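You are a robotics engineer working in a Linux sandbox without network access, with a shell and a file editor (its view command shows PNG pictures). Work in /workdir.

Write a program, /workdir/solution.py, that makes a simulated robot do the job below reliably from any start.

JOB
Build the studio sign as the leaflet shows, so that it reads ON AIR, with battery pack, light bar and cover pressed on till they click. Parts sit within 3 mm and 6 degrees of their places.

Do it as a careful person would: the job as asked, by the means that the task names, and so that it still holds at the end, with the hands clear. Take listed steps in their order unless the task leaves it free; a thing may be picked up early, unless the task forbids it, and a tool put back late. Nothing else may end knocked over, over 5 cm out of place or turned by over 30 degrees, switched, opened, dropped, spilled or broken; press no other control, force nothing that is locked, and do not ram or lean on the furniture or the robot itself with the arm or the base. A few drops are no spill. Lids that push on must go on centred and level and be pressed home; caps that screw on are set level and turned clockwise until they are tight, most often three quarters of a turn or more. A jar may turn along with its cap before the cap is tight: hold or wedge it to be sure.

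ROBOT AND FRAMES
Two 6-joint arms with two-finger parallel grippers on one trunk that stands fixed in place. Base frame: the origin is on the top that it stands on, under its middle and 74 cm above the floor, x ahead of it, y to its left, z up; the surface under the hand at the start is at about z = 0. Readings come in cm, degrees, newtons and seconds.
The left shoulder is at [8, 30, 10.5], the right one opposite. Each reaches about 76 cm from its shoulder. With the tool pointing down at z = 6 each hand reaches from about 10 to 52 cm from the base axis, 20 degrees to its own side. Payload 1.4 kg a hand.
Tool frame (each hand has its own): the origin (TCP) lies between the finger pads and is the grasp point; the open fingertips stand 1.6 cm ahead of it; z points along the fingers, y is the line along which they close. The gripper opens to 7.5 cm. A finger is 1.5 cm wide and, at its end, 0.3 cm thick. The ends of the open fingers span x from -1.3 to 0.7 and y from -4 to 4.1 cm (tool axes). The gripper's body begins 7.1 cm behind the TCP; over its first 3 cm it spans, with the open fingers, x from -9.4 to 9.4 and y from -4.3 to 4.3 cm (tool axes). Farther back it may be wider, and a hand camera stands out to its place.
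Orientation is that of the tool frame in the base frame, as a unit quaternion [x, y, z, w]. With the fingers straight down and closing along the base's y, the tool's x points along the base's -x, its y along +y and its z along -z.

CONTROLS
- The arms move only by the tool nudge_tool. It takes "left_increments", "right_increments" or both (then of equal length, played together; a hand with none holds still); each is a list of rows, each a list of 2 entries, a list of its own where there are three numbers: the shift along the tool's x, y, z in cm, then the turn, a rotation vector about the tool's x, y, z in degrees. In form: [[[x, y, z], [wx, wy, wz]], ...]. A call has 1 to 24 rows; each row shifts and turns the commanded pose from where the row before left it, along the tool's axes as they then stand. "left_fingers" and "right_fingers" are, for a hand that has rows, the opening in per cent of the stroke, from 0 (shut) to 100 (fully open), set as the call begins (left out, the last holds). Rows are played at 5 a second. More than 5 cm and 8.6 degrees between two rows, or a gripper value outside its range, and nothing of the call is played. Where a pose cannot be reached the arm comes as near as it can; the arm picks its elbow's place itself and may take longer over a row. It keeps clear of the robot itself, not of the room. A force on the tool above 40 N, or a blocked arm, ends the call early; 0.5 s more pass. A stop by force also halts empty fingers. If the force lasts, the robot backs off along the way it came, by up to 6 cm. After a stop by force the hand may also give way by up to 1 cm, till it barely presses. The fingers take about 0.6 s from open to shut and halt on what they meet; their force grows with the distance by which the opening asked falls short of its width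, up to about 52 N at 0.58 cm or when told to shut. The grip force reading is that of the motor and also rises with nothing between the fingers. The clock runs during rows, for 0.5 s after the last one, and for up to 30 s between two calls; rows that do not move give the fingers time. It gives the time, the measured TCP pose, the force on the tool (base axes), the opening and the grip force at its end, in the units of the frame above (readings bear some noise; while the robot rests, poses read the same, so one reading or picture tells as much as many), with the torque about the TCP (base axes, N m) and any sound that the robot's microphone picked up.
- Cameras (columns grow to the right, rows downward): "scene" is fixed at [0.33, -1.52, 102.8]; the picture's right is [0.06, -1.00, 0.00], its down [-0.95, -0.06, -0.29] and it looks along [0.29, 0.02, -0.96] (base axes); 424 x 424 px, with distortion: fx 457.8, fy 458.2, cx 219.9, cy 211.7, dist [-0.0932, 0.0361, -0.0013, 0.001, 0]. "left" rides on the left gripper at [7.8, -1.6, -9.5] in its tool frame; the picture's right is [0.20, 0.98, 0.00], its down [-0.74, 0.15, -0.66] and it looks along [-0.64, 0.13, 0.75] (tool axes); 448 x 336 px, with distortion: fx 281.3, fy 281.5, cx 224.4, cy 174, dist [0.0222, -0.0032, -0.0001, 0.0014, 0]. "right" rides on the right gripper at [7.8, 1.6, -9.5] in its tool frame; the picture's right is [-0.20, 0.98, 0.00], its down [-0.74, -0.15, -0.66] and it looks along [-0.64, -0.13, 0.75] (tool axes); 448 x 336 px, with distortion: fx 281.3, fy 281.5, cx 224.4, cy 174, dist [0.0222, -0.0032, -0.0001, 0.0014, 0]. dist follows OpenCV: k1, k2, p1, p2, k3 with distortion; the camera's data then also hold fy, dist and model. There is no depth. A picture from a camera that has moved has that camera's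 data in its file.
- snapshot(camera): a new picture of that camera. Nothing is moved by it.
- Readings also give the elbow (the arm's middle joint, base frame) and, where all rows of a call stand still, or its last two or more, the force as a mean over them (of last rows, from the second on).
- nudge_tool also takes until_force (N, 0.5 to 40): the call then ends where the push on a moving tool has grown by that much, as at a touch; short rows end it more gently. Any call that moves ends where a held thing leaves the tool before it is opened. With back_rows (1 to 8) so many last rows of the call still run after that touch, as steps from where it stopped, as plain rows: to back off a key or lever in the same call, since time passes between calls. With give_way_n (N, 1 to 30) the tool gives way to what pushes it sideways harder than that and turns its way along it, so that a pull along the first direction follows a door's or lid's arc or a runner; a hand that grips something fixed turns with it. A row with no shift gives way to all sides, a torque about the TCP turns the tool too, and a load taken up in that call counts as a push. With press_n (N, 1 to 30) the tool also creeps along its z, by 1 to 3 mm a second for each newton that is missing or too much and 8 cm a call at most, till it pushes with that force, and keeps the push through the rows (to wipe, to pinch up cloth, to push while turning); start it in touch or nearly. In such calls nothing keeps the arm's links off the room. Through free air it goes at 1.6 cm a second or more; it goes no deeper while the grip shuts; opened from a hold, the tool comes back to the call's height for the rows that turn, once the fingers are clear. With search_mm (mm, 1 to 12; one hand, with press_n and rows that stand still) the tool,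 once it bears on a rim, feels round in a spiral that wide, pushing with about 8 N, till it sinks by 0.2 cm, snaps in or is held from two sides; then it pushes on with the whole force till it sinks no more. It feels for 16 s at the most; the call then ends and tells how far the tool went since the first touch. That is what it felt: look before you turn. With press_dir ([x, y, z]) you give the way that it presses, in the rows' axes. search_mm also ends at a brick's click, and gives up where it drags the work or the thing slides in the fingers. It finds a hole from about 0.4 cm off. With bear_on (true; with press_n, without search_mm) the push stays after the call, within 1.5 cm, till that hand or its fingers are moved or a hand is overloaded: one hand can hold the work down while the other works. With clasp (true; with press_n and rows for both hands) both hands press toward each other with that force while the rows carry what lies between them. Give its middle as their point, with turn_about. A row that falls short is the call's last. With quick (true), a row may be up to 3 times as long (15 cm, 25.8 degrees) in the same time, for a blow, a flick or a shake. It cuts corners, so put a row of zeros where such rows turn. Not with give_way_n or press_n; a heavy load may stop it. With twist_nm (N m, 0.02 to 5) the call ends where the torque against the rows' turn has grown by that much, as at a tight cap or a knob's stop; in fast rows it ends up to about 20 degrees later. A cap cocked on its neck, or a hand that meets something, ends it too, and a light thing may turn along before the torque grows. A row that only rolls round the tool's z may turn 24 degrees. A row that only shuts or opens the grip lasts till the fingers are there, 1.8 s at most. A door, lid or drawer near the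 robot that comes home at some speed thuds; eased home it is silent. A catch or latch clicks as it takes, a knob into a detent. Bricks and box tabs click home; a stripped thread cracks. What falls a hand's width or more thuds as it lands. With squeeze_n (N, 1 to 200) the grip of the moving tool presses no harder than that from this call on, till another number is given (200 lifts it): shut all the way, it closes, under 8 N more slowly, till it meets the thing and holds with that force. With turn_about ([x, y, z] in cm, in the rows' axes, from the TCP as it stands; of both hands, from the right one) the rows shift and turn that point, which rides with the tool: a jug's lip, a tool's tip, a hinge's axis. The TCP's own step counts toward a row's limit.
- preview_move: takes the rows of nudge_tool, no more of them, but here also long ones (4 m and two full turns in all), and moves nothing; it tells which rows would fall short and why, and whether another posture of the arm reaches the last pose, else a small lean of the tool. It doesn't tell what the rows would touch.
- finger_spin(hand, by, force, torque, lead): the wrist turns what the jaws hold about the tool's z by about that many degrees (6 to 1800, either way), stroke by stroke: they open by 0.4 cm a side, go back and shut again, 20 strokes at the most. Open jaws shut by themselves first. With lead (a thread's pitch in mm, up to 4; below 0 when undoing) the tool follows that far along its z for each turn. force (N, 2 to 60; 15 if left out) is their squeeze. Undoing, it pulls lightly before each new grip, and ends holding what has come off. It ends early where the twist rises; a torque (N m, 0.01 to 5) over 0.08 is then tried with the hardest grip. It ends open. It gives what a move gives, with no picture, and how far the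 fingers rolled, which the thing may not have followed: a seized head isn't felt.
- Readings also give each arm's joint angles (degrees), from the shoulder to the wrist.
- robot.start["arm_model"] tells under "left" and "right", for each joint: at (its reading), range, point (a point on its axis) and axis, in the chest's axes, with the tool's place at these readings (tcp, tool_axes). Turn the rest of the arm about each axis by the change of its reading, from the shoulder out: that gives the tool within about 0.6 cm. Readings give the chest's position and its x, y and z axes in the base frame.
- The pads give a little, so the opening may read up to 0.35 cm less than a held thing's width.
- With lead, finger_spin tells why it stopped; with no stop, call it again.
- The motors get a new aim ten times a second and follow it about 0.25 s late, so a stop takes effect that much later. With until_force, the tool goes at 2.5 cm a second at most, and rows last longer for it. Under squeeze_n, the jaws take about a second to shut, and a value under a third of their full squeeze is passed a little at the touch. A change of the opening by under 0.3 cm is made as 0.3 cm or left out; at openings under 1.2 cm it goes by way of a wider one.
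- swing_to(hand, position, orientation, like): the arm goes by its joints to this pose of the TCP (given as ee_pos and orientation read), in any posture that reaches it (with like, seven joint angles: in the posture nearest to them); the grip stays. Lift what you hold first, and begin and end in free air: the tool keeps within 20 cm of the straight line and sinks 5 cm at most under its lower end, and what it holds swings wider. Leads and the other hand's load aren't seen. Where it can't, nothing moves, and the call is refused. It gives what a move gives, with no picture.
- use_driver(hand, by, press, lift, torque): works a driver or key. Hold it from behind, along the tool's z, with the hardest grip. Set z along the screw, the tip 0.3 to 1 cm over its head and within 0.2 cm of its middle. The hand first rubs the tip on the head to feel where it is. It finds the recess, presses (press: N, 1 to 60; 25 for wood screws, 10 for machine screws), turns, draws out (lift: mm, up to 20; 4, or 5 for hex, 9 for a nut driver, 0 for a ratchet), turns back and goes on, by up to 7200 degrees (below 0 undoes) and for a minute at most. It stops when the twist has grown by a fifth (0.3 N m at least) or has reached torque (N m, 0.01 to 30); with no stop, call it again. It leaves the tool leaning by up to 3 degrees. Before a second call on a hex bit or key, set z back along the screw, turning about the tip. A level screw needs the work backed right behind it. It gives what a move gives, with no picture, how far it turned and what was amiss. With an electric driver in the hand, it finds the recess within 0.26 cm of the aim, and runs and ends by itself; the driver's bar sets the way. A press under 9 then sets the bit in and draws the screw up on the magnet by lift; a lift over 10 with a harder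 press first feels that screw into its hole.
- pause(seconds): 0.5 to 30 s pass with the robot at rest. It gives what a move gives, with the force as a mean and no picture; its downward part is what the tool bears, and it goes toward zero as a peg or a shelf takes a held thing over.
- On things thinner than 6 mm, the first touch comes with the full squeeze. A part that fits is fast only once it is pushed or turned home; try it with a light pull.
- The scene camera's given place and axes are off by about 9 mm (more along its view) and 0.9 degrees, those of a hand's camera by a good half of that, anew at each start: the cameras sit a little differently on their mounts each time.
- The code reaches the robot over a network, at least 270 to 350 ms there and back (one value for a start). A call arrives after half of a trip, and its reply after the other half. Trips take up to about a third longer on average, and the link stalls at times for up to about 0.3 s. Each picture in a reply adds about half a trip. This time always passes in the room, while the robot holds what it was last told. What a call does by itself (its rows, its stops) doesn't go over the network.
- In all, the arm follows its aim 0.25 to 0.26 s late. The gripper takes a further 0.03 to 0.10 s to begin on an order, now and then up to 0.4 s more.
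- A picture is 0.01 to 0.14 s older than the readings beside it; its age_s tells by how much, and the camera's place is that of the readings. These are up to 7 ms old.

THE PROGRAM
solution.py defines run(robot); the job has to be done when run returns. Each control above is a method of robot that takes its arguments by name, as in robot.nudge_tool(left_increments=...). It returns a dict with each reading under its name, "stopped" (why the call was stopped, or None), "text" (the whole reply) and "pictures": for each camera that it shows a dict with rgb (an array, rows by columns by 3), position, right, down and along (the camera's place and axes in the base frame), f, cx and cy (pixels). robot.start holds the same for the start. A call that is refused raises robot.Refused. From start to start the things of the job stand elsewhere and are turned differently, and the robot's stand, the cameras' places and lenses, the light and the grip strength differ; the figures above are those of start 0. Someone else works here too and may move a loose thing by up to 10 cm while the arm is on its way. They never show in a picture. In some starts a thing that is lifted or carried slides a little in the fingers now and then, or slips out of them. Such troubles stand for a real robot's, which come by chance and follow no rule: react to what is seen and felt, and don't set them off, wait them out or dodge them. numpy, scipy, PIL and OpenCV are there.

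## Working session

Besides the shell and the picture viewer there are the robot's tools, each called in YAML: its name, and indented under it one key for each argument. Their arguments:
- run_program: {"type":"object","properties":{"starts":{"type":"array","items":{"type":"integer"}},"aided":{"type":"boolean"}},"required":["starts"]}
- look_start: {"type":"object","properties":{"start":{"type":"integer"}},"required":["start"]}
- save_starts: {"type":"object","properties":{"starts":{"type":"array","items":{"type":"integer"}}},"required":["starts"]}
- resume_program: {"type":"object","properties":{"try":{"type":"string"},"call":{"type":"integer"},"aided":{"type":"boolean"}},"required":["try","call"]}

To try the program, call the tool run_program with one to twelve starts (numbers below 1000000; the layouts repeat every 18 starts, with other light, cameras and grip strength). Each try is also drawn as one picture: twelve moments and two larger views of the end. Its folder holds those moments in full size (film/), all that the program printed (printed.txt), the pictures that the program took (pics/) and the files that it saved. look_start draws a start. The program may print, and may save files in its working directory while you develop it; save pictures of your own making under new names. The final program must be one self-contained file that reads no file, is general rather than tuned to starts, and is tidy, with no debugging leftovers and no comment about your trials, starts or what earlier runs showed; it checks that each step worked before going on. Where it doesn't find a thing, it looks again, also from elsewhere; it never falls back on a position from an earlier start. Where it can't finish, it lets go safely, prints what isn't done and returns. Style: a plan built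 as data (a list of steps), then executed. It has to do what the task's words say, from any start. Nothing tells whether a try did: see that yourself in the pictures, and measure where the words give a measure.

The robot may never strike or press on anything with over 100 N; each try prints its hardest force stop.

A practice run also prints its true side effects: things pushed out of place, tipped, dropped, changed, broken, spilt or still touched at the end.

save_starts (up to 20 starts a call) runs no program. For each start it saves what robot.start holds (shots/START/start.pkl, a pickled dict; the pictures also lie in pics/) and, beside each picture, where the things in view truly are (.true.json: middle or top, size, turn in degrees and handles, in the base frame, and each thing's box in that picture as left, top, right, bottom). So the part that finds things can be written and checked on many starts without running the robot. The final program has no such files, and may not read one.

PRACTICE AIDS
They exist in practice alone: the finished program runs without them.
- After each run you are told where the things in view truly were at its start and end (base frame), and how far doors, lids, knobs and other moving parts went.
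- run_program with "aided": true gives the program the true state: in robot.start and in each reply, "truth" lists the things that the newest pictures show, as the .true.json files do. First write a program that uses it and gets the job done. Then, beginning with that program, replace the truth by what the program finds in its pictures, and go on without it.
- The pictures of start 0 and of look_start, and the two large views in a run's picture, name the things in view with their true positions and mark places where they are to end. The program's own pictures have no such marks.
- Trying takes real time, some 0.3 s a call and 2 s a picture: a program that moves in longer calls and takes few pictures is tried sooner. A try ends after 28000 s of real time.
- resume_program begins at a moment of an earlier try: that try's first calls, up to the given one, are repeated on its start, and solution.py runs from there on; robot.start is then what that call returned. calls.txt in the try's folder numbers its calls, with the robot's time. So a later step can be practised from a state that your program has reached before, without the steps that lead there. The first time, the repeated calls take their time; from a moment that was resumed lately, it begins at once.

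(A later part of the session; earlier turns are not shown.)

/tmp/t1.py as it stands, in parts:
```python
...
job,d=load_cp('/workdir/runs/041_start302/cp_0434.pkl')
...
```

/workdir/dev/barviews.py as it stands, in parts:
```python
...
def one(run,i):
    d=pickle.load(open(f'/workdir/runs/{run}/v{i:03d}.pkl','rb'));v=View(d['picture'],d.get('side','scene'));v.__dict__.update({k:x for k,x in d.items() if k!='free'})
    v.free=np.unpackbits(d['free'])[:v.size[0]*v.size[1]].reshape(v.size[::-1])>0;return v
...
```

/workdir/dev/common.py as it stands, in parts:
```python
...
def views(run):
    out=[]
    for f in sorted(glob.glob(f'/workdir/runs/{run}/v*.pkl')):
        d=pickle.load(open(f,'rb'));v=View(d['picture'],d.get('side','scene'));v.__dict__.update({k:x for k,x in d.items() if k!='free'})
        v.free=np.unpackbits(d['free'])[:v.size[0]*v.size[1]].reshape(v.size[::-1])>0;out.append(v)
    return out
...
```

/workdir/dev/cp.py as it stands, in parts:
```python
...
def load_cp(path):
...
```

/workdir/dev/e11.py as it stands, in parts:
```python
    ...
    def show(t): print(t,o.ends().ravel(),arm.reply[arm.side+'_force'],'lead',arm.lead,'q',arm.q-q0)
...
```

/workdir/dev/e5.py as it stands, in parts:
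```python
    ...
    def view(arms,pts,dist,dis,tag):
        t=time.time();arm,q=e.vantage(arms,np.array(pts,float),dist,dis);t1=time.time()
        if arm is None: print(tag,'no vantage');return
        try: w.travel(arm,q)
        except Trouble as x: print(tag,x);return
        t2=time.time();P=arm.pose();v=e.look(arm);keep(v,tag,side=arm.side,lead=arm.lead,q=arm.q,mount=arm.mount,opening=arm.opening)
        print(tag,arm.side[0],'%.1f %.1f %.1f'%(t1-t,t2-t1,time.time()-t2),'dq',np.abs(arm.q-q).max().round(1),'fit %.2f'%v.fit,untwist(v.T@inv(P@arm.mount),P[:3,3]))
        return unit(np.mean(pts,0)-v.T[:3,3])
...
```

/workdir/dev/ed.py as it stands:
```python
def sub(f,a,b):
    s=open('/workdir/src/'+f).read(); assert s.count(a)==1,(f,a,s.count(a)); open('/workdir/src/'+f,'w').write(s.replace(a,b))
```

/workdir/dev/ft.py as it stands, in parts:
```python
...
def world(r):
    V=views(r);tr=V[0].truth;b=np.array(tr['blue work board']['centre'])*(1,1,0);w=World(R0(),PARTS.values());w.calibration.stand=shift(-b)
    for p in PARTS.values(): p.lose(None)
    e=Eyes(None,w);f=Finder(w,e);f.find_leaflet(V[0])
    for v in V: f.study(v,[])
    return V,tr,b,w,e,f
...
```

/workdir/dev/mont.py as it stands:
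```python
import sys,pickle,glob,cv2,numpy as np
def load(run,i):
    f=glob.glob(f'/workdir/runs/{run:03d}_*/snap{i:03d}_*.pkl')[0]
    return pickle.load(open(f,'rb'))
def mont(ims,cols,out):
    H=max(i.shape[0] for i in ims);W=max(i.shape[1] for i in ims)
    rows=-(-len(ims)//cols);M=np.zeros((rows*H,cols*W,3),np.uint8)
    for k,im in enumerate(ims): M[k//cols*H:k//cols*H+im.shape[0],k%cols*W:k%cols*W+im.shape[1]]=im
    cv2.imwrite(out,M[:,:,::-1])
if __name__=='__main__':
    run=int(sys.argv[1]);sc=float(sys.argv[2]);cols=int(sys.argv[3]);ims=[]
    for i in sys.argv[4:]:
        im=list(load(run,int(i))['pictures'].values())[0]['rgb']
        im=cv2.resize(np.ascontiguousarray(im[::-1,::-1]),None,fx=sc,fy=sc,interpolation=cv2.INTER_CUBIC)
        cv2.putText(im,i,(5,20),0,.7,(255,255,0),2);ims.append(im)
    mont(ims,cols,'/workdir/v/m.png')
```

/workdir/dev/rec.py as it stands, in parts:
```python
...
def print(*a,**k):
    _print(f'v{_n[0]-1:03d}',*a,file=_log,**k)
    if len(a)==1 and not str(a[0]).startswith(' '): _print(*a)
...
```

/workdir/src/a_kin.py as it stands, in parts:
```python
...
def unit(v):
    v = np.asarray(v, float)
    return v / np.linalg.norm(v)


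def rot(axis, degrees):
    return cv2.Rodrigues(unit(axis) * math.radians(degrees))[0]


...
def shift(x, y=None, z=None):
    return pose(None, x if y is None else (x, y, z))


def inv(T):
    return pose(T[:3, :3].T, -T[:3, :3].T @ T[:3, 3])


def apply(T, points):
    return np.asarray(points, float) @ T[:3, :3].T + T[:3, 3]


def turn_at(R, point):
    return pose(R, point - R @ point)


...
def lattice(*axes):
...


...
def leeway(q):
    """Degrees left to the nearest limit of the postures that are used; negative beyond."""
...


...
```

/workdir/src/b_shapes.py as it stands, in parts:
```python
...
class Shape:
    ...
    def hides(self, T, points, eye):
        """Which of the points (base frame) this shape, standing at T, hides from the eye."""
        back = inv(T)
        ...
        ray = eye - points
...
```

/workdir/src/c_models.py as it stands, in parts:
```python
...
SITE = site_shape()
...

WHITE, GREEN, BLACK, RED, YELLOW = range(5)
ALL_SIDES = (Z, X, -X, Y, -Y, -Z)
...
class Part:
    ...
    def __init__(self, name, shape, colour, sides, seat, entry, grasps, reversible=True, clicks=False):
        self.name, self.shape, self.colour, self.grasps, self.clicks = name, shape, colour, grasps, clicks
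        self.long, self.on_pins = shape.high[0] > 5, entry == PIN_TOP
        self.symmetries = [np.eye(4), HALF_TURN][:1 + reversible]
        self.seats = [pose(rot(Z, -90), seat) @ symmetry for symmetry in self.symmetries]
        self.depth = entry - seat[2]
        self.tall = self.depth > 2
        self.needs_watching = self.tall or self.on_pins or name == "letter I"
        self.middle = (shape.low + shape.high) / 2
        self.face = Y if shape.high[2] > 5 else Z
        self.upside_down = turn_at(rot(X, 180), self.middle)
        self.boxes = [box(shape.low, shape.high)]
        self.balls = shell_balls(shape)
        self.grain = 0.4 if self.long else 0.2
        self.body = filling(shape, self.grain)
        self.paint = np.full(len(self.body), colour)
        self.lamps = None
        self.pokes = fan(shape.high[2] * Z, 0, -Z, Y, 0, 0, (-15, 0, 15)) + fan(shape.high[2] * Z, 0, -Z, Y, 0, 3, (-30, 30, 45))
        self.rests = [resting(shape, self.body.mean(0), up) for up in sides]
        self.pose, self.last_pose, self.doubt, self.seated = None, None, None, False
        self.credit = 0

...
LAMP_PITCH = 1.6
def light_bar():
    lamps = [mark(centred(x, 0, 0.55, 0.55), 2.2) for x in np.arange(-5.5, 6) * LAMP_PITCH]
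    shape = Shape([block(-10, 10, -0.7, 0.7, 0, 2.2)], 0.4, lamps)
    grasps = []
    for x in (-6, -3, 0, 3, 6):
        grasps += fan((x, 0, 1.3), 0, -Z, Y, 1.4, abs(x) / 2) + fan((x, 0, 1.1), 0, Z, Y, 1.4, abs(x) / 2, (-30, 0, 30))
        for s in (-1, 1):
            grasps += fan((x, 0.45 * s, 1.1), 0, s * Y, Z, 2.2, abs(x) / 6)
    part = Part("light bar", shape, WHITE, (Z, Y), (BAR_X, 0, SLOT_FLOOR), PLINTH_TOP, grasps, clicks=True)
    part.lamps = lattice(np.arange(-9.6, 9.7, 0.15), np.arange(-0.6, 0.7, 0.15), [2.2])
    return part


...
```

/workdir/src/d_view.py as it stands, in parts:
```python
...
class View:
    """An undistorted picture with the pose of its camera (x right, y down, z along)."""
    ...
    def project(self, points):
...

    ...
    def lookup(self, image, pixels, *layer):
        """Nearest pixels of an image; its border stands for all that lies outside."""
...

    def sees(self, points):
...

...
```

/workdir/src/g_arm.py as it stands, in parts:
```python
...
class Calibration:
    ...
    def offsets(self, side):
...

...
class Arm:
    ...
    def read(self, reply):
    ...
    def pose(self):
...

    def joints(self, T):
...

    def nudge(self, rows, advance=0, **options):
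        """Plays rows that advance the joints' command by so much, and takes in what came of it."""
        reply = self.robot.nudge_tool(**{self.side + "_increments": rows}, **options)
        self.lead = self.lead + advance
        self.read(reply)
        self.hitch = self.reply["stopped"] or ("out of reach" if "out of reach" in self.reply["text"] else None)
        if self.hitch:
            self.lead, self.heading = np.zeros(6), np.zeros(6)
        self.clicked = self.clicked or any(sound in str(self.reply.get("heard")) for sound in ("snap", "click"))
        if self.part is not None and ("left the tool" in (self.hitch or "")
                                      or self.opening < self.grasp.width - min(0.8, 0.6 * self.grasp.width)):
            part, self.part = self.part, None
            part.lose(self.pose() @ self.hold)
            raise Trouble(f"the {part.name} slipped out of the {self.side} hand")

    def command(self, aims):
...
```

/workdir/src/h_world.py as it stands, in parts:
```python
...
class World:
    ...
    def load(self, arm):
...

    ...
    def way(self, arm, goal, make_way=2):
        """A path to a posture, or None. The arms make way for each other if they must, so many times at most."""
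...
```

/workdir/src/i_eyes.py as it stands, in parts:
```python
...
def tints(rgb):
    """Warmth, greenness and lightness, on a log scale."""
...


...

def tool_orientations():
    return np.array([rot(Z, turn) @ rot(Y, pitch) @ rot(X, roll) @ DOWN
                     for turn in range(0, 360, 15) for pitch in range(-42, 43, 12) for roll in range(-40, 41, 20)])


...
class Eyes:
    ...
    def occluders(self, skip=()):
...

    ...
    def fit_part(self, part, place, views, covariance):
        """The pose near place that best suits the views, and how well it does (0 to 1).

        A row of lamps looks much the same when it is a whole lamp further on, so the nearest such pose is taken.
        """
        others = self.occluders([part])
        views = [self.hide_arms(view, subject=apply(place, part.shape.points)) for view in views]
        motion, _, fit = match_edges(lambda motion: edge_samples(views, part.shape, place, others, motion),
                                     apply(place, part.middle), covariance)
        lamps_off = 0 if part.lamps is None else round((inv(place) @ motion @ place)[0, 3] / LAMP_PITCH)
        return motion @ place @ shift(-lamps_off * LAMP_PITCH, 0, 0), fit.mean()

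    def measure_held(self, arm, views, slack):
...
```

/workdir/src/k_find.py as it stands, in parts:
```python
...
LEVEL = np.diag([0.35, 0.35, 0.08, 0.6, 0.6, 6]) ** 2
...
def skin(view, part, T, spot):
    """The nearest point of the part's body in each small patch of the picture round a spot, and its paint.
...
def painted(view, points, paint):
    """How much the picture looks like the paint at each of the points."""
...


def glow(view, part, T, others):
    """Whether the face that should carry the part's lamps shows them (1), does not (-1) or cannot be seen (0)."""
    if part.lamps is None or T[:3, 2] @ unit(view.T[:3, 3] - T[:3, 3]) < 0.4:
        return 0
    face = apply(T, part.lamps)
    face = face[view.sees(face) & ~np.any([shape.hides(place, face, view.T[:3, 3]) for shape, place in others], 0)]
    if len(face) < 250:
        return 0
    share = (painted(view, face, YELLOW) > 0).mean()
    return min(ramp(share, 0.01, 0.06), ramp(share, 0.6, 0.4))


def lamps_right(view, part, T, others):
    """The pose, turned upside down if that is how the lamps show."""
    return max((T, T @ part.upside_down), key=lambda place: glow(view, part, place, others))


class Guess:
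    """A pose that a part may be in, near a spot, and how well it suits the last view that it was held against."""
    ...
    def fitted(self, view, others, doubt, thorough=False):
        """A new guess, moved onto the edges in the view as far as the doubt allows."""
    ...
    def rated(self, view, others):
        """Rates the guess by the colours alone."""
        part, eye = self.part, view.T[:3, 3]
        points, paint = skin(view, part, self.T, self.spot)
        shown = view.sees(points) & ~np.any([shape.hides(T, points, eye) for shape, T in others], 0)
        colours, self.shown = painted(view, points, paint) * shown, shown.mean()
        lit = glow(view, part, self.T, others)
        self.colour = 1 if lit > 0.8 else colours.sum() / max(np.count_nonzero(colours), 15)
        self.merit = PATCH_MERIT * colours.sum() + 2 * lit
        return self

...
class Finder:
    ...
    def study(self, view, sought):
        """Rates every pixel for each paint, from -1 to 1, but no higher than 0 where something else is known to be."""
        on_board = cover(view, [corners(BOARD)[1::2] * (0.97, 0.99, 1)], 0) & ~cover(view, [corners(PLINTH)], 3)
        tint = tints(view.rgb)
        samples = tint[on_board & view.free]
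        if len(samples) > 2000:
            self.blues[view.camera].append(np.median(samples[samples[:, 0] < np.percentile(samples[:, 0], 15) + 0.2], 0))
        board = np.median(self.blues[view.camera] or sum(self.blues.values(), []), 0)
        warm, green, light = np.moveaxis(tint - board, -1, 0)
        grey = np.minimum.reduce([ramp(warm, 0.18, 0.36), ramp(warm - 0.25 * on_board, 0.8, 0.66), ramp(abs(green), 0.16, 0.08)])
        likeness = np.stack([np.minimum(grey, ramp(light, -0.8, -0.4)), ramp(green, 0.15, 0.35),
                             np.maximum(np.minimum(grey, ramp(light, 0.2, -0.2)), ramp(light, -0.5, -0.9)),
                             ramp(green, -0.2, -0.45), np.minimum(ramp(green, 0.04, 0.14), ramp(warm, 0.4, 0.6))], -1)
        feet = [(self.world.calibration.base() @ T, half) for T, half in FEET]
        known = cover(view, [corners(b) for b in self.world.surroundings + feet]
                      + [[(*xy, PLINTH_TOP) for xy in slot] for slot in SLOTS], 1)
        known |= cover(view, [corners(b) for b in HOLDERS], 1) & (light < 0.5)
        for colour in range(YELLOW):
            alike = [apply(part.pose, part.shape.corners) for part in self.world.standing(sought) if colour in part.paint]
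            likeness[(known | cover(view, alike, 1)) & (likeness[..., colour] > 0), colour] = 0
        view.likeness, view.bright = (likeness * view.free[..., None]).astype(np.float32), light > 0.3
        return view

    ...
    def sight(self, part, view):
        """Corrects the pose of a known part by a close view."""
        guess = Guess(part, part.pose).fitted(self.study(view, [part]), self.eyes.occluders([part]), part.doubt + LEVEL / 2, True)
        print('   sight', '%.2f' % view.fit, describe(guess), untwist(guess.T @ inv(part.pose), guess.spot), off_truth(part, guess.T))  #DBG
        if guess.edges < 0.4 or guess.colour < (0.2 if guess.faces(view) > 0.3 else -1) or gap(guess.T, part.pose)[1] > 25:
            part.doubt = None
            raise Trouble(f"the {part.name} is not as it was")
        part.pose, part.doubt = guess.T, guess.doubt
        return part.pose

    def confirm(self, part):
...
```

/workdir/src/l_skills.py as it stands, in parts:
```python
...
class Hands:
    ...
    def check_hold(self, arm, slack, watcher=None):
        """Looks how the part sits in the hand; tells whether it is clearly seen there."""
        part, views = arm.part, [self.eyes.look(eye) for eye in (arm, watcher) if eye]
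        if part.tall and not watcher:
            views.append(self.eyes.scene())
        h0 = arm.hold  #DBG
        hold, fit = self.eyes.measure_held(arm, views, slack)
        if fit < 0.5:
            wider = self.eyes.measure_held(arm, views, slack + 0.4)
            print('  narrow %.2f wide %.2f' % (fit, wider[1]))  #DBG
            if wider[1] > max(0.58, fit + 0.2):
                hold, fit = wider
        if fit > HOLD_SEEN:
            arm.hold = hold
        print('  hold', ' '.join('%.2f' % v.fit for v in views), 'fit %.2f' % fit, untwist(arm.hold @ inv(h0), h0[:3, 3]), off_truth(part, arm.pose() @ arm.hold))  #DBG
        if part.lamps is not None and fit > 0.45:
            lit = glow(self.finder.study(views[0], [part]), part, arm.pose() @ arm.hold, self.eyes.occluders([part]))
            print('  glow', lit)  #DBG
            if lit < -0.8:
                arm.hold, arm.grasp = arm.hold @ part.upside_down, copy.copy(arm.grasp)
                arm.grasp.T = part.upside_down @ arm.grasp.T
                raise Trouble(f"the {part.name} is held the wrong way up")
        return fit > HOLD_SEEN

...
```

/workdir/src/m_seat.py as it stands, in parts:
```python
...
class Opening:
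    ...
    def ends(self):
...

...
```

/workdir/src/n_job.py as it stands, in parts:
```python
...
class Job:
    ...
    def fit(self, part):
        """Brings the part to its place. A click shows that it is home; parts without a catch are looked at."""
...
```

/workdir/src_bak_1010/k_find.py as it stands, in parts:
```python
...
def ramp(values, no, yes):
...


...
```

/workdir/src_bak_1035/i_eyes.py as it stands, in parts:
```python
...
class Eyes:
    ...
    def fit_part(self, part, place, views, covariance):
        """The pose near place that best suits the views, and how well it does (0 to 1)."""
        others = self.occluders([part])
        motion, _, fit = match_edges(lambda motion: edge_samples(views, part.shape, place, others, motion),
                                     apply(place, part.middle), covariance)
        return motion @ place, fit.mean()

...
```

View /workdir/v/m.png

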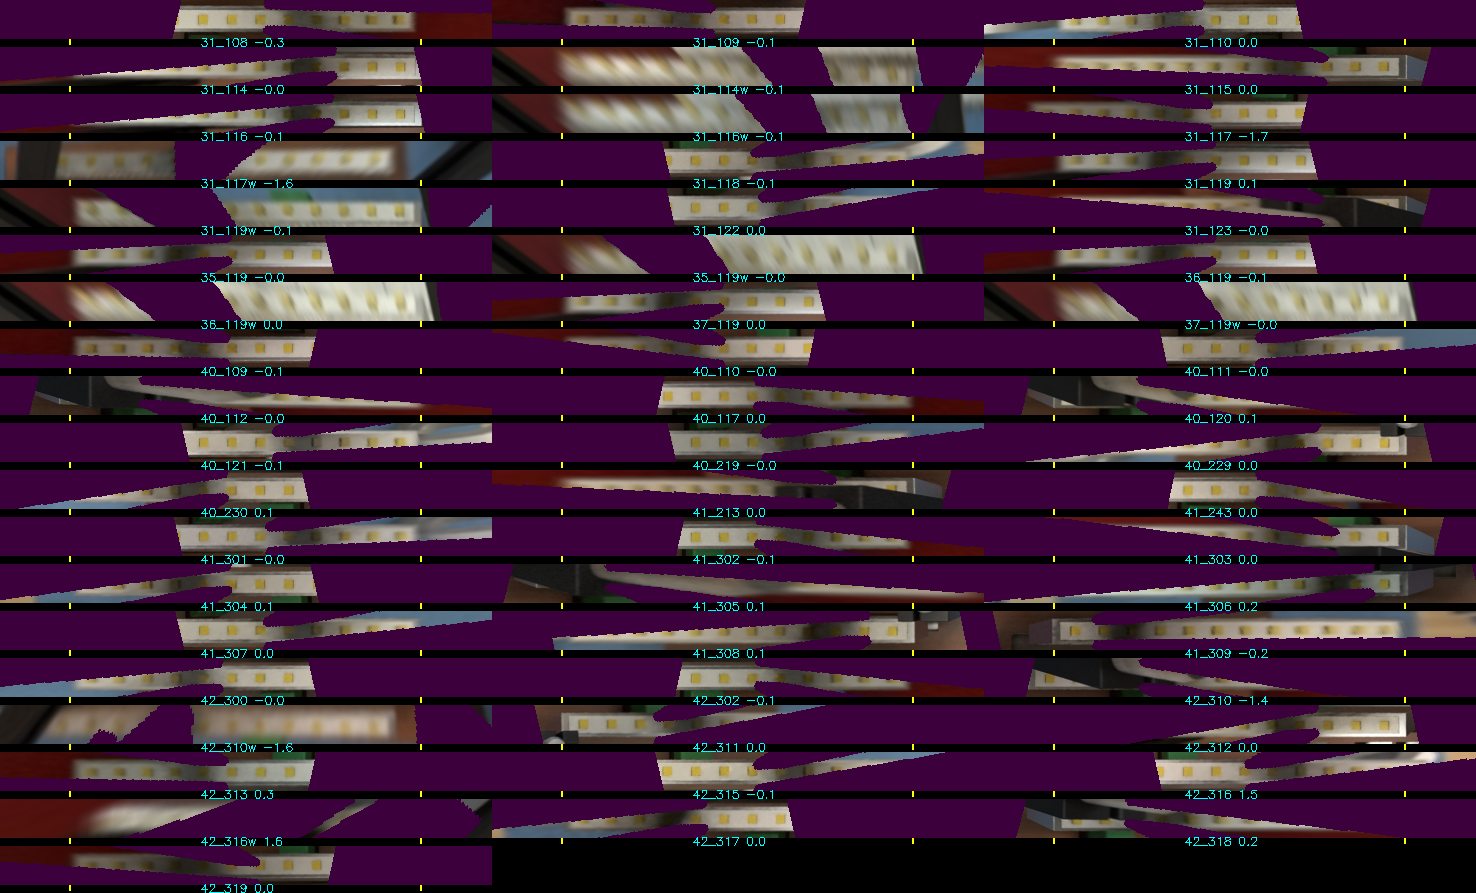

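```bash
cd /workdir; export OMP_NUM_THREADS=1 OPENBLAS_NUM_THREADS=1; cat > dev/glowset.py <<'E'
__name__='x'
exec(open("/workdir/dev/barviews.py").read())
bar=light_bar();out=[]
for d in sorted(glob.glob('/workdir/runs/04[012]*')):
    run=os.path.basename(d);log=open(d+'/log.txt').read().split('\n')
    end=[int(l[1:4]) for l in log if '== fit letter O' in l] or [70]
    for i in range(0,min(end[0],75)):
        if not os.path.exists(f'{d}/v{i:03d}.pkl'): break
        v=one(run,i);T={**v.parts,**v.held}.get('light bar');t=v.truth.get('light bar')
        if T is None or not t: continue
        b=np.array(v.truth['blue work board']['centre'])*(1,1,0)
        if t['n']<v.call-1 or np.linalg.norm(np.array(t['centre'])-b-apply(T,bar.middle))>1.8 or abs(t['tilt']-np.degrees(np.arccos(np.clip(T[2,2],-1,1))))>15: continue
        for k in range(4):
            F=T@turn_at(rot(X,90*k),bar.middle)@shift(0,0,-0.4*(k%2))
            cosine=F[:3,2]@unit(v.T[:3,3]-F[:3,3])
            if cosine<0.3: continue
            xs,ys=np.arange(-9.6,9.6,0.1),np.arange(-0.45,0.46,0.15)
            P=apply(F,lattice(xs,ys,[2.2]));px=v.project(P)
            ok=v.sees(P)&~SITE.hides(np.eye(4),P,v.T[:3,3])
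            pitch=np.linalg.norm(v.project(P+1.6*F[:3,0])-px,axis=1)
            out.append(dict(run=run,i=i,k=k,cos=cosine,cam=v.camera,rgb=v.lookup(v.rgb,px).reshape(len(xs),-1,3),ok=ok.reshape(len(xs),-1),pitch=pitch.reshape(len(xs),-1)))
pickle.dump(out,open('/workdir/dev/glows.pkl','wb'));print(len(out))
E
timeout 560 python3 dev/glowset.py; cat > dev/glowtest.py <<'E'
exec(open("/workdir/dev/common.py").read())
D=pickle.load(open('/workdir/dev/glows.pkl','rb'));xs=np.arange(-9.6,9.6,0.1)
rows=[]
for d in D:
    y=tints(d['rgb'])@(0.75,0.5,0);ok=d['ok']&(d['pitch']>5)
    rise=(y[8:-8]-(y[:-16]+y[16:])/2)/2;both=ok[8:-8]&ok[:-16]&ok[16:]
    n=both.sum(0)
    if n.max()<32 or d['cos']<0.4: continue
    amp=np.abs((rise*both*np.exp(2j*np.pi*xs[8:-8]/1.6)[:,None]).sum(0))*2/np.maximum(n,32)
    rows.append((d['k']==0,d['cam']=='scene',amp.max(),np.median(d['pitch'][ok]),n.max(),d['run'][1:3]+d['run'][9:],d['i']))
for lit in (1,0):
    for sc in (0,1):
        r=sorted([x for x in rows if x[0]==lit and x[1]==sc],key=lambda x:x[2]*(1 if lit else -1))
        print('lit',lit,'scene',sc,len(r),np.percentile([x[2] for x in r],[0,5,25,50,75,95,100]).round(3).tolist());print('   ',[f"{x[2]:.3f} p{x[3]:.0f} n{x[4]} {x[5]}:{x[6]}" for x in r[:9]])
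E
python3 dev/glowtest.py
```

```text
1580
lit 1 scene 0 256 [0.028, 0.103, 0.242, 0.315, 0.357, 0.403, 0.422]
    ['0.028 p15 n49 42310:46', '0.039 p6 n70 40219:17', '0.064 p7 n176 42319:15', '0.077 p14 n132 42310:41', '0.078 p11 n115 42311:10', '0.078 p15 n134 42310:31', '0.079 p14 n132 42310:35', '0.082 p7 n158 41301:19', '0.085 p27 n120 42319:40']
lit 1 scene 1 34 [0.018, 0.019, 0.023, 0.033, 0.052, 0.083, 0.089]
    ['0.018 p5 n102 41301:14', '0.019 p5 n96 41301:26', '0.019 p5 n176 42317:19', '0.019 p5 n102 41301:17', '0.020 p5 n77 40121:19', '0.021 p5 n176 40121:22', '0.022 p5 n44 41213:35', '0.022 p6 n93 42313:22', '0.023 p5 n44 41213:30']
lit 0 scene 0 423 [0.0, 0.001, 0.002, 0.003, 0.005, 0.013, 0.041]
    ['0.041 p17 n122 41304:20', '0.030 p13 n176 40112:39', '0.023 p14 n176 42310:35', '0.022 p12 n176 40120:49', '0.022 p12 n176 42318:53', '0.022 p18 n102 42317:28', '0.021 p8 n147 42316:56', '0.021 p7 n151 40120:39', '0.020 p12 n176 40120:50']
lit 0 scene 1 129 [0.0, 0.001, 0.002, 0.003, 0.005, 0.008, 0.044]
    ['0.044 p6 n91 40117:22', '0.017 p7 n176 40117:17', '0.013 p5 n40 42318:25', '0.011 p5 n47 42318:19', '0.010 p5 n47 42318:27', '0.008 p5 n118 42318:37', '0.008 p5 n47 42318:29', '0.008 p5 n118 42318:35', '0.008 p5 n47 41300:64']
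```

```bash
cd /workdir; export OMP_NUM_THREADS=1 OPENBLAS_NUM_THREADS=1; python3 - <<'E'
exec(open('/workdir/dev/ed.py').read())
sub('c_models.py','''    part.lamps = lattice(np.arange(-9.6, 9.7, 0.15), np.arange(-0.6, 0.7, 0.15), [2.2])
''','''    part.lamps = lattice(np.arange(-48, 48) * LAMP_PITCH / 8, np.arange(-5, 6) * 0.15, [2.2]).reshape(96, 11, 3)
''')
sub('c_models.py','WHITE, GREEN, BLACK, RED, YELLOW = range(5)','PAINTS = WHITE, GREEN, BLACK, RED = range(4)')
sub('c_models.py','''self.needs_watching = self.tall or self.on_pins or name == "letter I"''','''self.needs_watching = self.long or name == "letter I"''')
sub('k_find.py','''def glow(view, part, T, others):
    """Whether the face that should carry the part's lamps shows them (1), does not (-1) or cannot be seen (0)."""
    if part.lamps is None or T[:3, 2] @ unit(view.T[:3, 3] - T[:3, 3]) < 0.4:
        return 0
    face = apply(T, part.lamps)
    face = face[view.sees(face) & ~np.any([shape.hides(place, face, view.T[:3, 3]) for shape, place in others], 0)]
    if len(face) < 250:
        return 0
    share = (painted(view, face, YELLOW) > 0).mean()
    return min(ramp(share, 0.01, 0.06), ramp(share, 0.6, 0.4))
''','''def unhidden(view, points, others):
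    """Which of the points the view shows, with the others (shape, pose) in the way."""
    return view.sees(points) & ~np.any([shape.hides(T, points, view.T[:3, 3]) for shape, T in others], 0)


def glow(view, part, T, others):
    """Whether the face that should carry the part's lamps shows them (1), does not (-1) or cannot be seen (0).

    They show as a ripple of yellow along the face, at their pitch.
    """
    if part.lamps is None or T[:3, 2] @ unit(view.T[:3, 3] - T[:3, 3]) < 0.4:
        return 0
    face = apply(T, part.lamps)
    pixels, shown = view.project(face), unhidden(view, face.reshape(-1, 3), others).reshape(face.shape[:2])
    yellow, pitch = tints(view.lookup(view.rgb, pixels)) @ (0.75, 0.5, 0), np.linalg.norm(pixels[8:] - pixels[:-8], axis=2)
    shown = shown[:-8] & shown[4:-4] & shown[8:] & (pitch > 5)
    if shown.sum(0).max() < 16:
        return 0
    ripple = (yellow[4:-4] - (yellow[:-8] + yellow[8:]) / 2) * shown / np.clip(pitch / 14, 0.3, 1)
    return ramp(np.max(np.abs(np.exp(np.arange(len(ripple)) * np.pi / 4 * 1j) @ ripple) / np.maximum(shown.sum(0), 16)), 0.025, 0.07)


def lamps_beyond(views, part, T, others):
    """By how many lamps (-1, 0 or 1) the part lies beyond a pose, judged by where its white face ends."""
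    def whiteness(x):
        strip = apply(T, lattice(x + np.linspace(-0.25, 0.25, 4), np.linspace(-0.4, 0.4, 7), part.shape.high[2:]))
        return sum(np.clip(3 * (painted(view, strip, WHITE) * unhidden(view, strip, others)).mean(), -1, 1) for view in views)

    end = part.shape.high[0] - 0.5
    print('  ends', np.array([whiteness(x) for x in (-end - LAMP_PITCH, -end, end, end + LAMP_PITCH)]))  #DBG
    return max((0, -1, 1), key=lambda k: whiteness(k * (end + LAMP_PITCH)) - whiteness(-k * end) if k else 0.5)
''')
sub('k_find.py','''        part, eye = self.part, view.T[:3, 3]
        points, paint = skin(view, part, self.T, self.spot)
        shown = view.sees(points) & ~np.any([shape.hides(T, points, eye) for shape, T in others], 0)
''','''        part = self.part
        points, paint = skin(view, part, self.T, self.spot)
        shown = unhidden(view, points, others)
''')
sub('k_find.py','''                             ramp(green, -0.2, -0.45), np.minimum(ramp(green, 0.04, 0.14), ramp(warm, 0.4, 0.6))], -1)''','''                             ramp(green, -0.2, -0.45)], -1)''')
sub('k_find.py','for colour in range(YELLOW):','for colour in PAINTS:')
E
cat dev/cp.py; cat > dev/counttest.py <<'E'
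exec(open("/workdir/dev/cp.py").read())
data=pickle.load(open('/workdir/dev/bars.pkl','rb'))
def mk(d):
    v=View(d['picture'],d['side']);v.T=d['T'];v.free=np.unpackbits(d['free'])[:v.size[0]*v.size[1]].reshape(v.size[::-1])>0;return v
import io,contextlib
for run,idx,T,err,V in data:
    for f in sorted(glob.glob(f'/workdir/runs/{run}/cp_*.pkl')):
        if pickle.load(open(f,'rb'))['tag']=='light bar': break
    try: job,d=load_cp(f)
    except Exception as e: print(run,'skip',e);continue
    bar=job.world.parts['light bar'];bar.pose=None
    vs=[job.finder.study(mk(x),[bar]) for x in V];k0=round(err/1.6);T=T@shift(k0*1.6,0,0);o=io.StringIO()
    with contextlib.redirect_stdout(o): r=[lamps_beyond(vs,bar,T@shift(-k*1.6,0,0),job.eyes.occluders([bar])) for k in (-1,0,1)]
    L=o.getvalue().split('\n')
    print(run,len(vs),r,'ok' if r==[-1,0,1] else 'BAD' if any(a not in (0,b) for a,b in zip(r,(-1,0,1))) else 'weak',L[1],'%.2f'%glow(vs[0],bar,T,job.eyes.occluders([bar])))
E
python3 dev/counttest.py 2>&1 | tail -60
```

```text
"""load a checkpoint: job=load_cp(path)"""
exec(open('/workdir/dev/common.py').read())
class R0:
    start=pickle.load(open('/workdir/shots/0/start.pkl','rb'))
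def load_cp(path):
    d=pickle.load(open(path,'rb'));job=Job(R0());w=job.world
    w.calibration.__dict__.update(d['cal']);job.eyes.scene_pose=d['scene'];w.surroundings=list(NEIGHBOURS)+d['sur'][-1:];job.finder.blues=d['blues']
    for n,x in d['parts'].items(): p=w.parts[n];p.pose,p.last_pose,p.doubt,p.seated=x[:4]
    for s,x in d['arms'].items():
        a=w.arms[s];a.__dict__.update(x);a.part=w.parts.get(x['part'])
        if x['grasp']: a.grasp=Grasp.__new__(Grasp);a.grasp.__dict__.update(x['grasp'])
    return job,d
031_start108 1 [-1, 0, 0] weak   ends [ 0.   0.   0.1 -1. ] 1.00
031_start109 1 [-1, 0, 1] ok   ends [-1.    0.75  0.    0.  ] 1.00
031_start110 1 [0, 0, 0] weak   ends [0. 0. 0. 0.] 1.00
031_start114 1 [0, 0, 1] weak   ends [0.   0.   0.86 0.  ] 1.00
031_start114 2 [-1, 0, 1] ok   ends [-1.43  1.59  1.    0.  ] 1.00
031_start115 1 [0, 0, 1] weak   ends [-1.   -1.    1.   -0.95] 1.00
031_start116 1 [0, 0, 1] weak   ends [0.   0.   0.86 0.  ] 1.00
031_start116 2 [-1, 0, 1] ok   ends [-1.    1.16  0.86  0.  ] 1.00
031_start117 1 [-1, 0, 1] ok   ends [-0.86  0.83  0.    0.  ] 1.00
031_start117 2 [-1, 0, 1] ok   ends [-0.96  0.86  1.   -1.  ] 1.00
031_start118 1 [-1, 0, 0] weak   ends [ 0.    0.    0.   -0.96] 1.00
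031_start119 1 [-1, 0, 1] ok   ends [-1.  1.  0.  0.] 1.00
031_start119 2 [-1, 0, 1] ok   ends [-2.    0.79  1.    0.  ] 1.00
031_start122 1 [0, 0, 0] weak   ends [0. 0. 0. 0.] 1.00
031_start123 1 [-1, 0, 1] ok   ends [ 0.  0.  1. -1.] 1.00
035_start119 1 [-1, 0, 1] ok   ends [-1.  1.  0.  0.] 1.00
035_start119 2 [0, 1, 1] BAD   ends [-2. -1.  0.  0.] 1.00
036_start119 1 [-1, 0, 1] ok   ends [-1.  1.  0.  0.] 1.00
036_start119 2 [-1, 0, 1] ok   ends [-2.  1.  0.  0.] 1.00
037_start119 1 [-1, 0, 1] ok   ends [-1.  1.  0.  0.] 1.00
037_start119 2 [0, 0, 1] weak   ends [-2.   -0.43  0.    0.  ] 1.00
040_start109 1 [-1, 0, 1] ok   ends [-1.    0.94  0.    0.  ] 1.00
040_start110 1 [0, 0, 0] weak   ends [0.   0.21 0.   0.  ] 1.00
040_start111 1 [-1, 0, 1] ok   ends [ 0.  0.  1. -1.] 1.00
040_start112 1 [0, 1, 0] BAD   ends [-0.17 -0.54  0.    0.  ] 0.00
040_start117 1 [-1, 0, 1] ok   ends [ 0.    0.    1.   -0.96] 1.00
040_start120 1 [0, 0, 1] weak   ends [-0.55  0.21  0.    0.  ] 1.00
040_start121 1 [0, 0, 0] weak   ends [0. 0. 0. 0.] 1.00
040_start219 1 [0, 0, 0] weak   ends [0.  0.  0.3 0. ] 1.00
040_start229 1 [-1, 0, 1] ok   ends [ 0.  0.  1. -1.] 1.00
040_start230 1 [0, 0, 0] weak   ends [0. 0. 0. 0.] 1.00
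041_start213 1 [0, 1, 1] BAD   ends [-0.86 -0.64  1.    0.29] 1.00
041_start243 1 [0, 0, 0] weak   ends [0. 0. 0. 0.] 1.00
041_start301 1 [0, 0, 0] weak   ends [0. 0. 0. 0.] 1.00
041_start302 1 [0, 0, 1] weak   ends [ 0.    0.    0.51 -0.43] 1.00
041_start303 1 [-1, 0, 1] ok   ends [ 0.  0.  1. -1.] 1.00
041_start304 1 [0, 0, 0] weak   ends [0.   0.43 0.   0.  ] 1.00
041_start305 1 [0, 0, 1] weak   ends [-0.88  0.    0.    0.  ] 0.00
041_start306 1 [-1, 0, 1] ok   ends [ 0.  0.  1. -1.] 1.00
041_start307 1 [0, 0, 1] weak   ends [ 0.    0.    0.85 -0.43] 1.00
041_start308 1 [-1, 0, 1] ok   ends [ 0.  0.  1. -1.] 1.00
041_start309 1 [-1, 0, 1] ok   ends [-1.    1.    1.   -0.82] 1.00
042_start300 1 [-1, 0, 1] ok   ends [-0.64  1.    0.    0.  ] 1.00
042_start302 1 [0, 0, 1] weak   ends [ 0.    0.    0.65 -0.43] 1.00
042_start310 1 [-1, 0, 0] weak   ends [0. 1. 0. 0.] 1.00
042_start310 2 [-1, 0, 1] ok   ends [ 0.  2.  1. -1.] 0.00
042_start311 1 [-1, 0, 1] ok   ends [-1.  1.  0.  0.] 1.00
042_start312 1 [0, 0, 1] weak   ends [0.   0.   0.86 0.  ] 1.00
042_start313 1 [-1, 0, 1] ok   ends [-1.  1.  0.  0.] 1.00
042_start315 1 [0, 0, 0] weak   ends [0. 0. 0. 0.] 1.00
042_start316 1 [0, 0, 0] weak   ends [0. 0. 0. 0.] 1.00
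042_start316 2 [0, 1, 1] BAD   ends [-1. -1.  0.  0.] 1.00
042_start317 1 [0, 0, 0] weak   ends [0.   0.32 0.   0.  ] 1.00
042_start318 1 [-1, 0, 0] weak   ends [0.49 1.   0.   0.  ] 1.00
042_start319 1 [-1, 0, 1] ok   ends [-1.  1.  0.  0.] 1.00
```

```bash
cd /workdir; export OMP_NUM_THREADS=1 OPENBLAS_NUM_THREADS=1; cat > dev/counttest.py <<'E'
exec(open("/workdir/dev/common.py").read())
data=pickle.load(open('/workdir/dev/bars.pkl','rb'));bar=light_bar()
def mk(d):
    v=View(d['picture'],d['side']);v.T=d['T'];v.free=np.unpackbits(d['free'])[:v.size[0]*v.size[1]].reshape(v.size[::-1])>0;return v
others=[(SITE,np.eye(4))];IN=[];OUT=[]
for run,idx,T,err,V in data:
    T=T@shift(round(err/1.6)*1.6,0,0);v=mk(V[-1])
    def cell(x):
        P=apply(T,lattice(x+np.linspace(-.5,.5,9),np.linspace(-.5,.5,9),[2.2]));ok=unhidden(v,P,others)
        return np.median(tints(v.lookup(v.rgb,v.project(P[ok]))),0) if ok.sum()>=10 else np.full(3,np.nan)
    for e in (-1,1):
        c=[cell(e*x) for x in (6,7.6,9.2,10.8,12.4)];tag=f"{run[1:3]}_{run[9:]}{'w'*(len(V)>1)}{e}"
        for a,b in ((0,1),(1,2),(0,2)): IN.append((c[b]-c[a],tag))
        for a,b in ((2,3),(1,3),(2,4)): OUT.append((c[b]-c[a],tag))
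W=np.array([1/.2,1/.1,1/.5])
for L,sg in ((IN,-1),(OUT,1)):
    L=sorted([(np.linalg.norm(d*W),d,t) for d,t in L if np.isfinite(d).all()],key=lambda x:sg*x[0])
    print(len(L),np.percentile([x[0] for x in L],[5,25,50,75,90,95]).round(2))
    for x in L[:12]: print('  %.2f'%x[0],x[1],x[2])
E
python3 dev/counttest.py 2>&1 | tail -60
```

```text
186 [0.06 0.16 0.32 0.45 0.79 1.7 ]
  3.04 [0.14 0.01 1.48] 42_310-1
  3.01 [-0.19 -0.05  1.4 ] 41_3061
  3.00 [-0.21 -0.04  1.4 ] 41_309-1
  2.76 [0.17 0.01 1.32] 42_310-1
  2.65 [-0.2  -0.04  1.21] 41_309-1
  2.40 [-0.18 -0.05  1.08] 41_3061
  2.02 [ 0.33 -0.03 -0.56] 35_119w-1
  1.98 [0.02 0.01 0.99] 31_1231
  1.88 [-0.04 -0.01  0.93] 41_3081
  1.76 [-0.04 -0.01  0.87] 41_3081
  1.52 [ 0.28 -0.02 -0.3 ] 37_119w-1
  1.48 [ 0.21  0.09 -0.23] 31_117w-1
129 [ 0.47  2.03  4.45 10.12 11.2  11.36]
  0.09 [ 0.   -0.01 -0.02] 41_3051
  0.15 [-0.02 -0.01 -0.03] 36_119w1
  0.20 [-0.03 -0.01 -0.05] 36_119w1
  0.20 [-0.01 -0.02  0.03] 41_3051
  0.33 [-0.01 -0.01 -0.16] 37_119w1
  0.34 [-0.03 -0.   -0.15] 40_1211
  0.45 [-0.01 -0.01 -0.22] 37_119w1
  0.49 [-0.07 -0.02 -0.13] 41_3011
  0.50 [-0.   -0.01 -0.25] 31_110-1
  0.59 [ 0.06 -0.02 -0.24] 41_3091
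  0.71 [-0.02 -0.03  0.32] 40_112-1
  0.72 [-0.   -0.02 -0.35] 41_3091
```

```bash
cd /workdir; export OMP_NUM_THREADS=1 OPENBLAS_NUM_THREADS=1; python3 - <<'E'
exec(open('/workdir/dev/ed.py').read())
s=open('src/k_find.py').read()
a,b=s.index('def unhidden('),s.index('def lamps_right(')
open('src/k_find.py','w').write(s[:a]+s[b:])
sub('c_models.py','''np.arange(-48, 48) * LAMP_PITCH / 8, np.arange(-5, 6) * 0.15, [2.2]).reshape(96, 11, 3)''','''np.arange(-56, 57) * LAMP_PITCH / 8, np.arange(-5, 6) * 0.15, [2.2]).reshape(-1, 11, 3)''')
sub('c_models.py','''self.needs_watching = self.long or name == "letter I"''','''self.needs_watching = self.tall or self.on_pins or name == "letter I"''')
sub('i_eyes.py','''def tool_orientations():''','''def unhidden(view, points, others):
    """Which of the points the view shows, with the others (shape, pose) in the way."""
    return view.sees(points) & ~np.any([shape.hides(T, points, view.T[:3, 3]) for shape, T in others], 0)


def ripple(view, part, T, others):
    """How much yellower than half a lamp's pitch to either side the points of the lamp face are, and which of them show.

    There are eight rows of points to a pitch. The first and the last lie where the next lamp would, beyond the ends.
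    """
    face = apply(T, part.lamps)
    pixels, shown = view.project(face), unhidden(view, face.reshape(-1, 3), others).reshape(face.shape[:2])
    yellow, pitch = tints(view.lookup(view.rgb, pixels)) @ (0.75, 0.5, 0), np.linalg.norm(pixels[8:] - pixels[:-8], axis=2)
    shown = shown[:-8] & shown[4:-4] & shown[8:] & (pitch > 5) & (T[:3, 2] @ unit(view.T[:3, 3] - T[:3, 3]) > 0.4)
    return (yellow[4:-4] - np.maximum(yellow[:-8], yellow[8:])) * shown / np.clip(pitch / 14, 0.3, 1), shown


def glow(view, part, T, others):
    """Whether the face that should carry the part's lamps shows them (1), does not (-1) or cannot be seen (0)."""
    if part.lamps is None:
        return 0
    rises, shown = [rows[8:-8] for rows in ripple(view, part, T, others)]
    wave = np.abs(np.exp(0.25j * np.pi * np.arange(len(rises))) @ rises) / np.maximum(shown.sum(0), 16)
    return ramp(wave.max(), 0.025, 0.07) * (shown.sum(0).max() >= 16)


def lamps_off(views, part, T, others, slid):
    """How far to take a fit of the light bar back along its length, after it has slid so far (cm).

    Without its lamps in sight a slide has nothing to go by. With them, the nearest pose that looks the same is taken,
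    unless a lamp then shows beyond one end.
    """
    if max(glow(view, part, T, others) for view in views) < 0.5:
        return slid
    back = LAMP_PITCH * round(slid / LAMP_PITCH)
    first, last = np.max([ripple(view, part, T @ shift(-back, 0, 0), others)[0][[0, -1], 3:-3].max(1) for view in views], 0)
    print('  ends %.2f %.2f slid %.2f' % (first, last, slid))  #DBG
    return back + LAMP_PITCH * (int(first > 0.15) - int(last > 0.15))


def tool_orientations():''')
sub('i_eyes.py','''        """The pose near place that best suits the views, and how well it does (0 to 1).

        A row of lamps looks much the same when it is a whole lamp further on, so the nearest such pose is taken.
        """
''','''        """The pose near place that best suits the views, and how well it does (0 to 1)."""
''')
sub('i_eyes.py','''        lamps_off = 0 if part.lamps is None else round((inv(place) @ motion @ place)[0, 3] / LAMP_PITCH)
        return motion @ place @ shift(-lamps_off * LAMP_PITCH, 0, 0), fit.mean()
''','''        return counted(views, part, motion @ place, place, others), fit.mean()
''')
s=open('src/i_eyes.py').read()
a,b=s.index('def lamps_off('),s.index('def tool_orientations(')
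open('src/i_eyes.py','w').write(s[:a]+'''def counted(views, part, T, expected, others):
    """A fitted pose, set right along the light bar, which looks much the same wherever it is slid to.

    Without its lamps in sight it stays where it was expected. With them it goes to the nearest lamp,
    or to the next if one more shows beyond an end.
    """
    if part.lamps is None:
        return T
    slid = (apply(inv(expected) @ T, part.middle) - part.middle)[0]
    if max(glow(view, part, T, others) for view in views) < 0.5:
        return T @ shift(-slid, 0, 0)
    T = T @ shift(-LAMP_PITCH * round(slid / LAMP_PITCH), 0, 0)
    first, last = np.max([ripple(view, part, T, others)[0][[0, -1], 3:-3].max(1) for view in views], 0)
    print('  ends %.2f %.2f slid %.2f' % (first, last, slid))  #DBG
    return T @ shift(LAMP_PITCH * (int(last > 0.15) - int(first > 0.15)), 0, 0)


'''+s[b:])
sub('l_skills.py','''glow(self.finder.study(views[0], [part]), part,''','''glow(views[0], part,''')
sub('k_find.py','''        guess = Guess(part, part.pose).fitted(self.study(view, [part]), self.eyes.occluders([part]), part.doubt + LEVEL / 2, True)
''','''        others = self.eyes.occluders([part])
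        guess = Guess(part, part.pose).fitted(self.study(view, [part]), others, part.doubt + LEVEL / 2, True)
''')
sub('k_find.py','''        part.pose, part.doubt = guess.T, guess.doubt
        return part.pose
''','''        part.pose, part.doubt = counted([view], part, guess.T, part.pose, others), guess.doubt
        return part.pose
''')
E
cat > dev/counttest.py <<'E'
exec(open("/workdir/dev/common.py").read())
data=pickle.load(open('/workdir/dev/bars.pkl','rb'));bar=light_bar()
def mk(d):
    v=View(d['picture'],d['side']);v.T=d['T'];v.free=np.unpackbits(d['free'])[:v.size[0]*v.size[1]].reshape(v.size[::-1])>0;return v
others=[(SITE,np.eye(4))];R=[]
for run,idx,T,err,V in data:
    T=T@shift(round(err/1.6)*1.6,0,0);vs=[mk(x) for x in V]
    e=lambda k: np.max([ripple(v,bar,T@shift(-1.6*k,0,0),others)[0][[0,-1],3:-3].max(1) for v in vs],0)
    R.append(f"{run[1:3]}_{run[9:]}{'w'*(len(V)>1)} g{max(glow(v,bar,T,others) for v in vs):.1f} none {max(e(0).max(),e(1)[0],e(-1)[1]):.2f} lamp {e(-1)[0]:.2f} {e(1)[1]:.2f}")
for i in range(0,len(R),3): print(' | '.join(R[i:i+3]))
E
python3 dev/counttest.py 2>&1 | tail -60
```

```text
31_108 g1.0 none 0.20 lamp -0.00 0.39 | 31_109 g1.0 none 0.07 lamp 0.72 0.00 | 31_110 g1.0 none 0.04 lamp 0.67 -0.00
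31_114 g1.0 none -0.00 lamp -0.00 0.77 | 31_114w g1.0 none -0.00 lamp 0.00 0.78 | 31_115 g1.0 none -0.00 lamp 0.00 0.86
31_116 g1.0 none -0.00 lamp -0.00 0.68 | 31_116w g1.0 none -0.00 lamp 0.00 0.76 | 31_117 g1.0 none 0.03 lamp 0.45 0.00
31_117w g1.0 none 0.32 lamp 0.43 0.36 | 31_118 g1.0 none -0.00 lamp -0.00 0.68 | 31_119 g1.0 none 0.08 lamp 0.55 0.00
31_119w g1.0 none 0.00 lamp 0.56 0.63 | 31_122 g1.0 none -0.00 lamp 0.00 -0.00 | 31_123 g1.0 none -0.00 lamp -0.00 0.20
35_119 g1.0 none 0.10 lamp 0.54 0.00 | 35_119w g1.0 none 0.00 lamp 0.53 0.00 | 36_119 g1.0 none 0.13 lamp 0.52 0.00
36_119w g1.0 none 0.03 lamp 0.51 0.00 | 37_119 g1.0 none 0.12 lamp 0.52 0.00 | 37_119w g1.0 none -0.00 lamp 0.50 0.00
40_109 g1.0 none 0.04 lamp 0.63 0.00 | 40_110 g1.0 none 0.00 lamp -0.00 -0.00 | 40_111 g1.0 none -0.00 lamp -0.00 0.66
40_112 g-0.0 none 0.00 lamp -0.00 -0.00 | 40_117 g1.0 none 0.11 lamp 0.00 0.47 | 40_120 g1.0 none 0.00 lamp -0.00 -0.00
40_121 g1.0 none 0.01 lamp -0.00 0.63 | 40_219 g1.0 none -0.00 lamp -0.00 -0.00 | 40_229 g1.0 none 0.05 lamp 0.00 0.85
40_230 g1.0 none 0.00 lamp 0.00 0.00 | 41_213 g1.0 none -0.00 lamp -0.00 0.83 | 41_243 g1.0 none 0.00 lamp 0.00 0.00
41_301 g1.0 none 0.02 lamp 0.00 0.67 | 41_302 g1.0 none 0.00 lamp 0.00 0.05 | 41_303 g1.0 none -0.00 lamp -0.00 0.00
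41_304 g1.0 none 0.00 lamp 0.00 0.00 | 41_305 g-0.0 none -0.00 lamp -0.00 -0.00 | 41_306 g1.0 none 0.04 lamp 0.00 0.86
41_307 g1.0 none 0.00 lamp -0.00 0.30 | 41_308 g1.0 none 0.17 lamp 0.00 0.81 | 41_309 g1.0 none 0.06 lamp 0.88 0.63
42_300 g1.0 none 0.00 lamp 0.55 -0.00 | 42_302 g1.0 none 0.00 lamp 0.00 0.11 | 42_310 g1.0 none 0.00 lamp 0.89 0.00
42_310w g1.0 none -0.00 lamp 0.36 0.30 | 42_311 g1.0 none -0.00 lamp 0.84 -0.00 | 42_312 g1.0 none -0.00 lamp -0.00 0.58
42_313 g1.0 none 0.06 lamp 0.55 0.00 | 42_315 g1.0 none 0.00 lamp -0.00 0.00 | 42_316 g1.0 none -0.00 lamp 0.00 0.00
42_316w g1.0 none 0.00 lamp -0.00 0.00 | 42_317 g1.0 none 0.00 lamp 0.57 -0.00 | 42_318 g1.0 none 0.00 lamp 0.00 -0.00
42_319 g1.0 none 0.21 lamp 0.56 0.00
```

```bash
cd /workdir; export OMP_NUM_THREADS=1 OPENBLAS_NUM_THREADS=1; sed -i 's/int(last > 0.15) - int(first > 0.15)/int(last > 0.28) - int(first > 0.28)/' src/i_eyes.py; cat > /tmp/t.py <<'E'
exec(open('/workdir/dev/cp.py').read())
for f in sorted(glob.glob('/workdir/runs/042_start312/cp_*.pkl')):
    if pickle.load(open(f,'rb'))['tag']=='red panel': break
print(f);job,d=load_cp(f);p=job.world.parts['red panel'];a=job.world.arms['right'];print(job.world.calibration.offsets('right'))
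rows=[]
for k,g in enumerate(p.grasps):
    for s in p.seats:
        lw=lambda h,l: float(leeway(a.joints(shift(0,0,h)@s@pose(rot(X,l))@g.T)))
        rows.append((lw(11.1,0),k,g.T[:3,3].round(1),g.T[:3,2].round(2),round(g.cost,1),[round(lw(h,0),1) for h in (11.1,8.6,5.5,3,0)],[round(lw(11.1,l),1) for l in (-4,4)],a.joints(shift(0,0,11.1)@s@g.T).round(0)))
for r in sorted(rows,key=lambda r:-r[0])[:24:2]: print(*r[1:])
E
python3 /tmp/t.py
```

```text
/workdir/runs/042_start312/cp_0302.pkl
[ 2.03 -0.37 -0.16 -2.4   4.    2.83]
2 [-5.1  0.   7.8] [-0.5   0.   -0.87] 2.2 [-1.1, 4.6, 11.5, 17.2, 24.0] [-5.0, 2.8] [ 15.  -7.  92.  89.  57. -75.]
82 [4.8 0.  7.6] [ 0.71  0.   -0.71] 2.5 [-1.1, 4.5, 11.4, 17.1, 24.1] [2.5, -4.7] [  4.  -9.  98.  89.  41. -86.]
16 [-5.   0.   7.9] [-0.71  0.   -0.71] 3.2 [-1.7, 4.0, 11.3, 17.3, 19.2] [-4.4, 1.1] [-11.  -6. 110.  90.  42.  73.]
78 [5.3 0.  8. ] [ 0.5   0.   -0.87] 2.6 [-1.9, 3.7, 10.7, 16.5, 22.4] [1.3, -5.1] [ -3.  -9. 103.  90.  56.  84.]
17 [-4.7  0.   7.6] [-0.87  0.   -0.5 ] 4.0 [-4.3, 1.5, 8.9, 15.1, 17.3] [-6.4, -2.3] [-16.  -1. 116.  92.  29.  59.]
3 [-5.4  0.   7.9] [-0.26  0.   -0.97] 2.0 [-4.4, 1.5, 8.5, 14.2, 21.0] [-8.3, -0.6] [ 26.  -3.  86.  92.  73. -66.]
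14 [-5.7  0.   7.9] [-0.26  0.   -0.97] 2.2 [-4.6, 1.0, 8.0, 13.6, 20.6] [-8.0, -1.2] [ 7. -8. 96. 93. 71. 95.]
20 [-2.1  0.   7.8] [-0.5   0.   -0.87] 1.2 [-5.3, 0.4, 7.3, 12.9, 19.8] [-9.0, -1.7] [  8.  -8.  92.  93.  56. -83.]
60 [2.3 0.  8. ] [ 0.5   0.   -0.87] 1.6 [-5.8, -0.2, 6.8, 12.6, 19.8] [-2.9, -8.8] [-11.  -7. 102.  94.  57.  76.]
21 [-2.4  0.   7.9] [-0.26  0.   -0.97] 1.0 [-6.2, -0.4, 6.6, 12.3, 19.1] [-9.9, -2.4] [ 19.  -5.  88.  94.  72. -72.]
59 [2.7 0.  7.9] [ 0.26  0.   -0.97] 1.2 [-6.6, -1.0, 6.0, 11.6, 18.6] [-3.3, -9.9] [-1. -8. 96. 95. 71. 87.]
81 [4.5 0.  7.4] [ 0.87  0.   -0.5 ] 3.0 [-6.7, -1.0, 6.0, 11.9, 14.3] [-3.9, -9.5] [  -6.   -7.  103.   95.   26. -102.]
```

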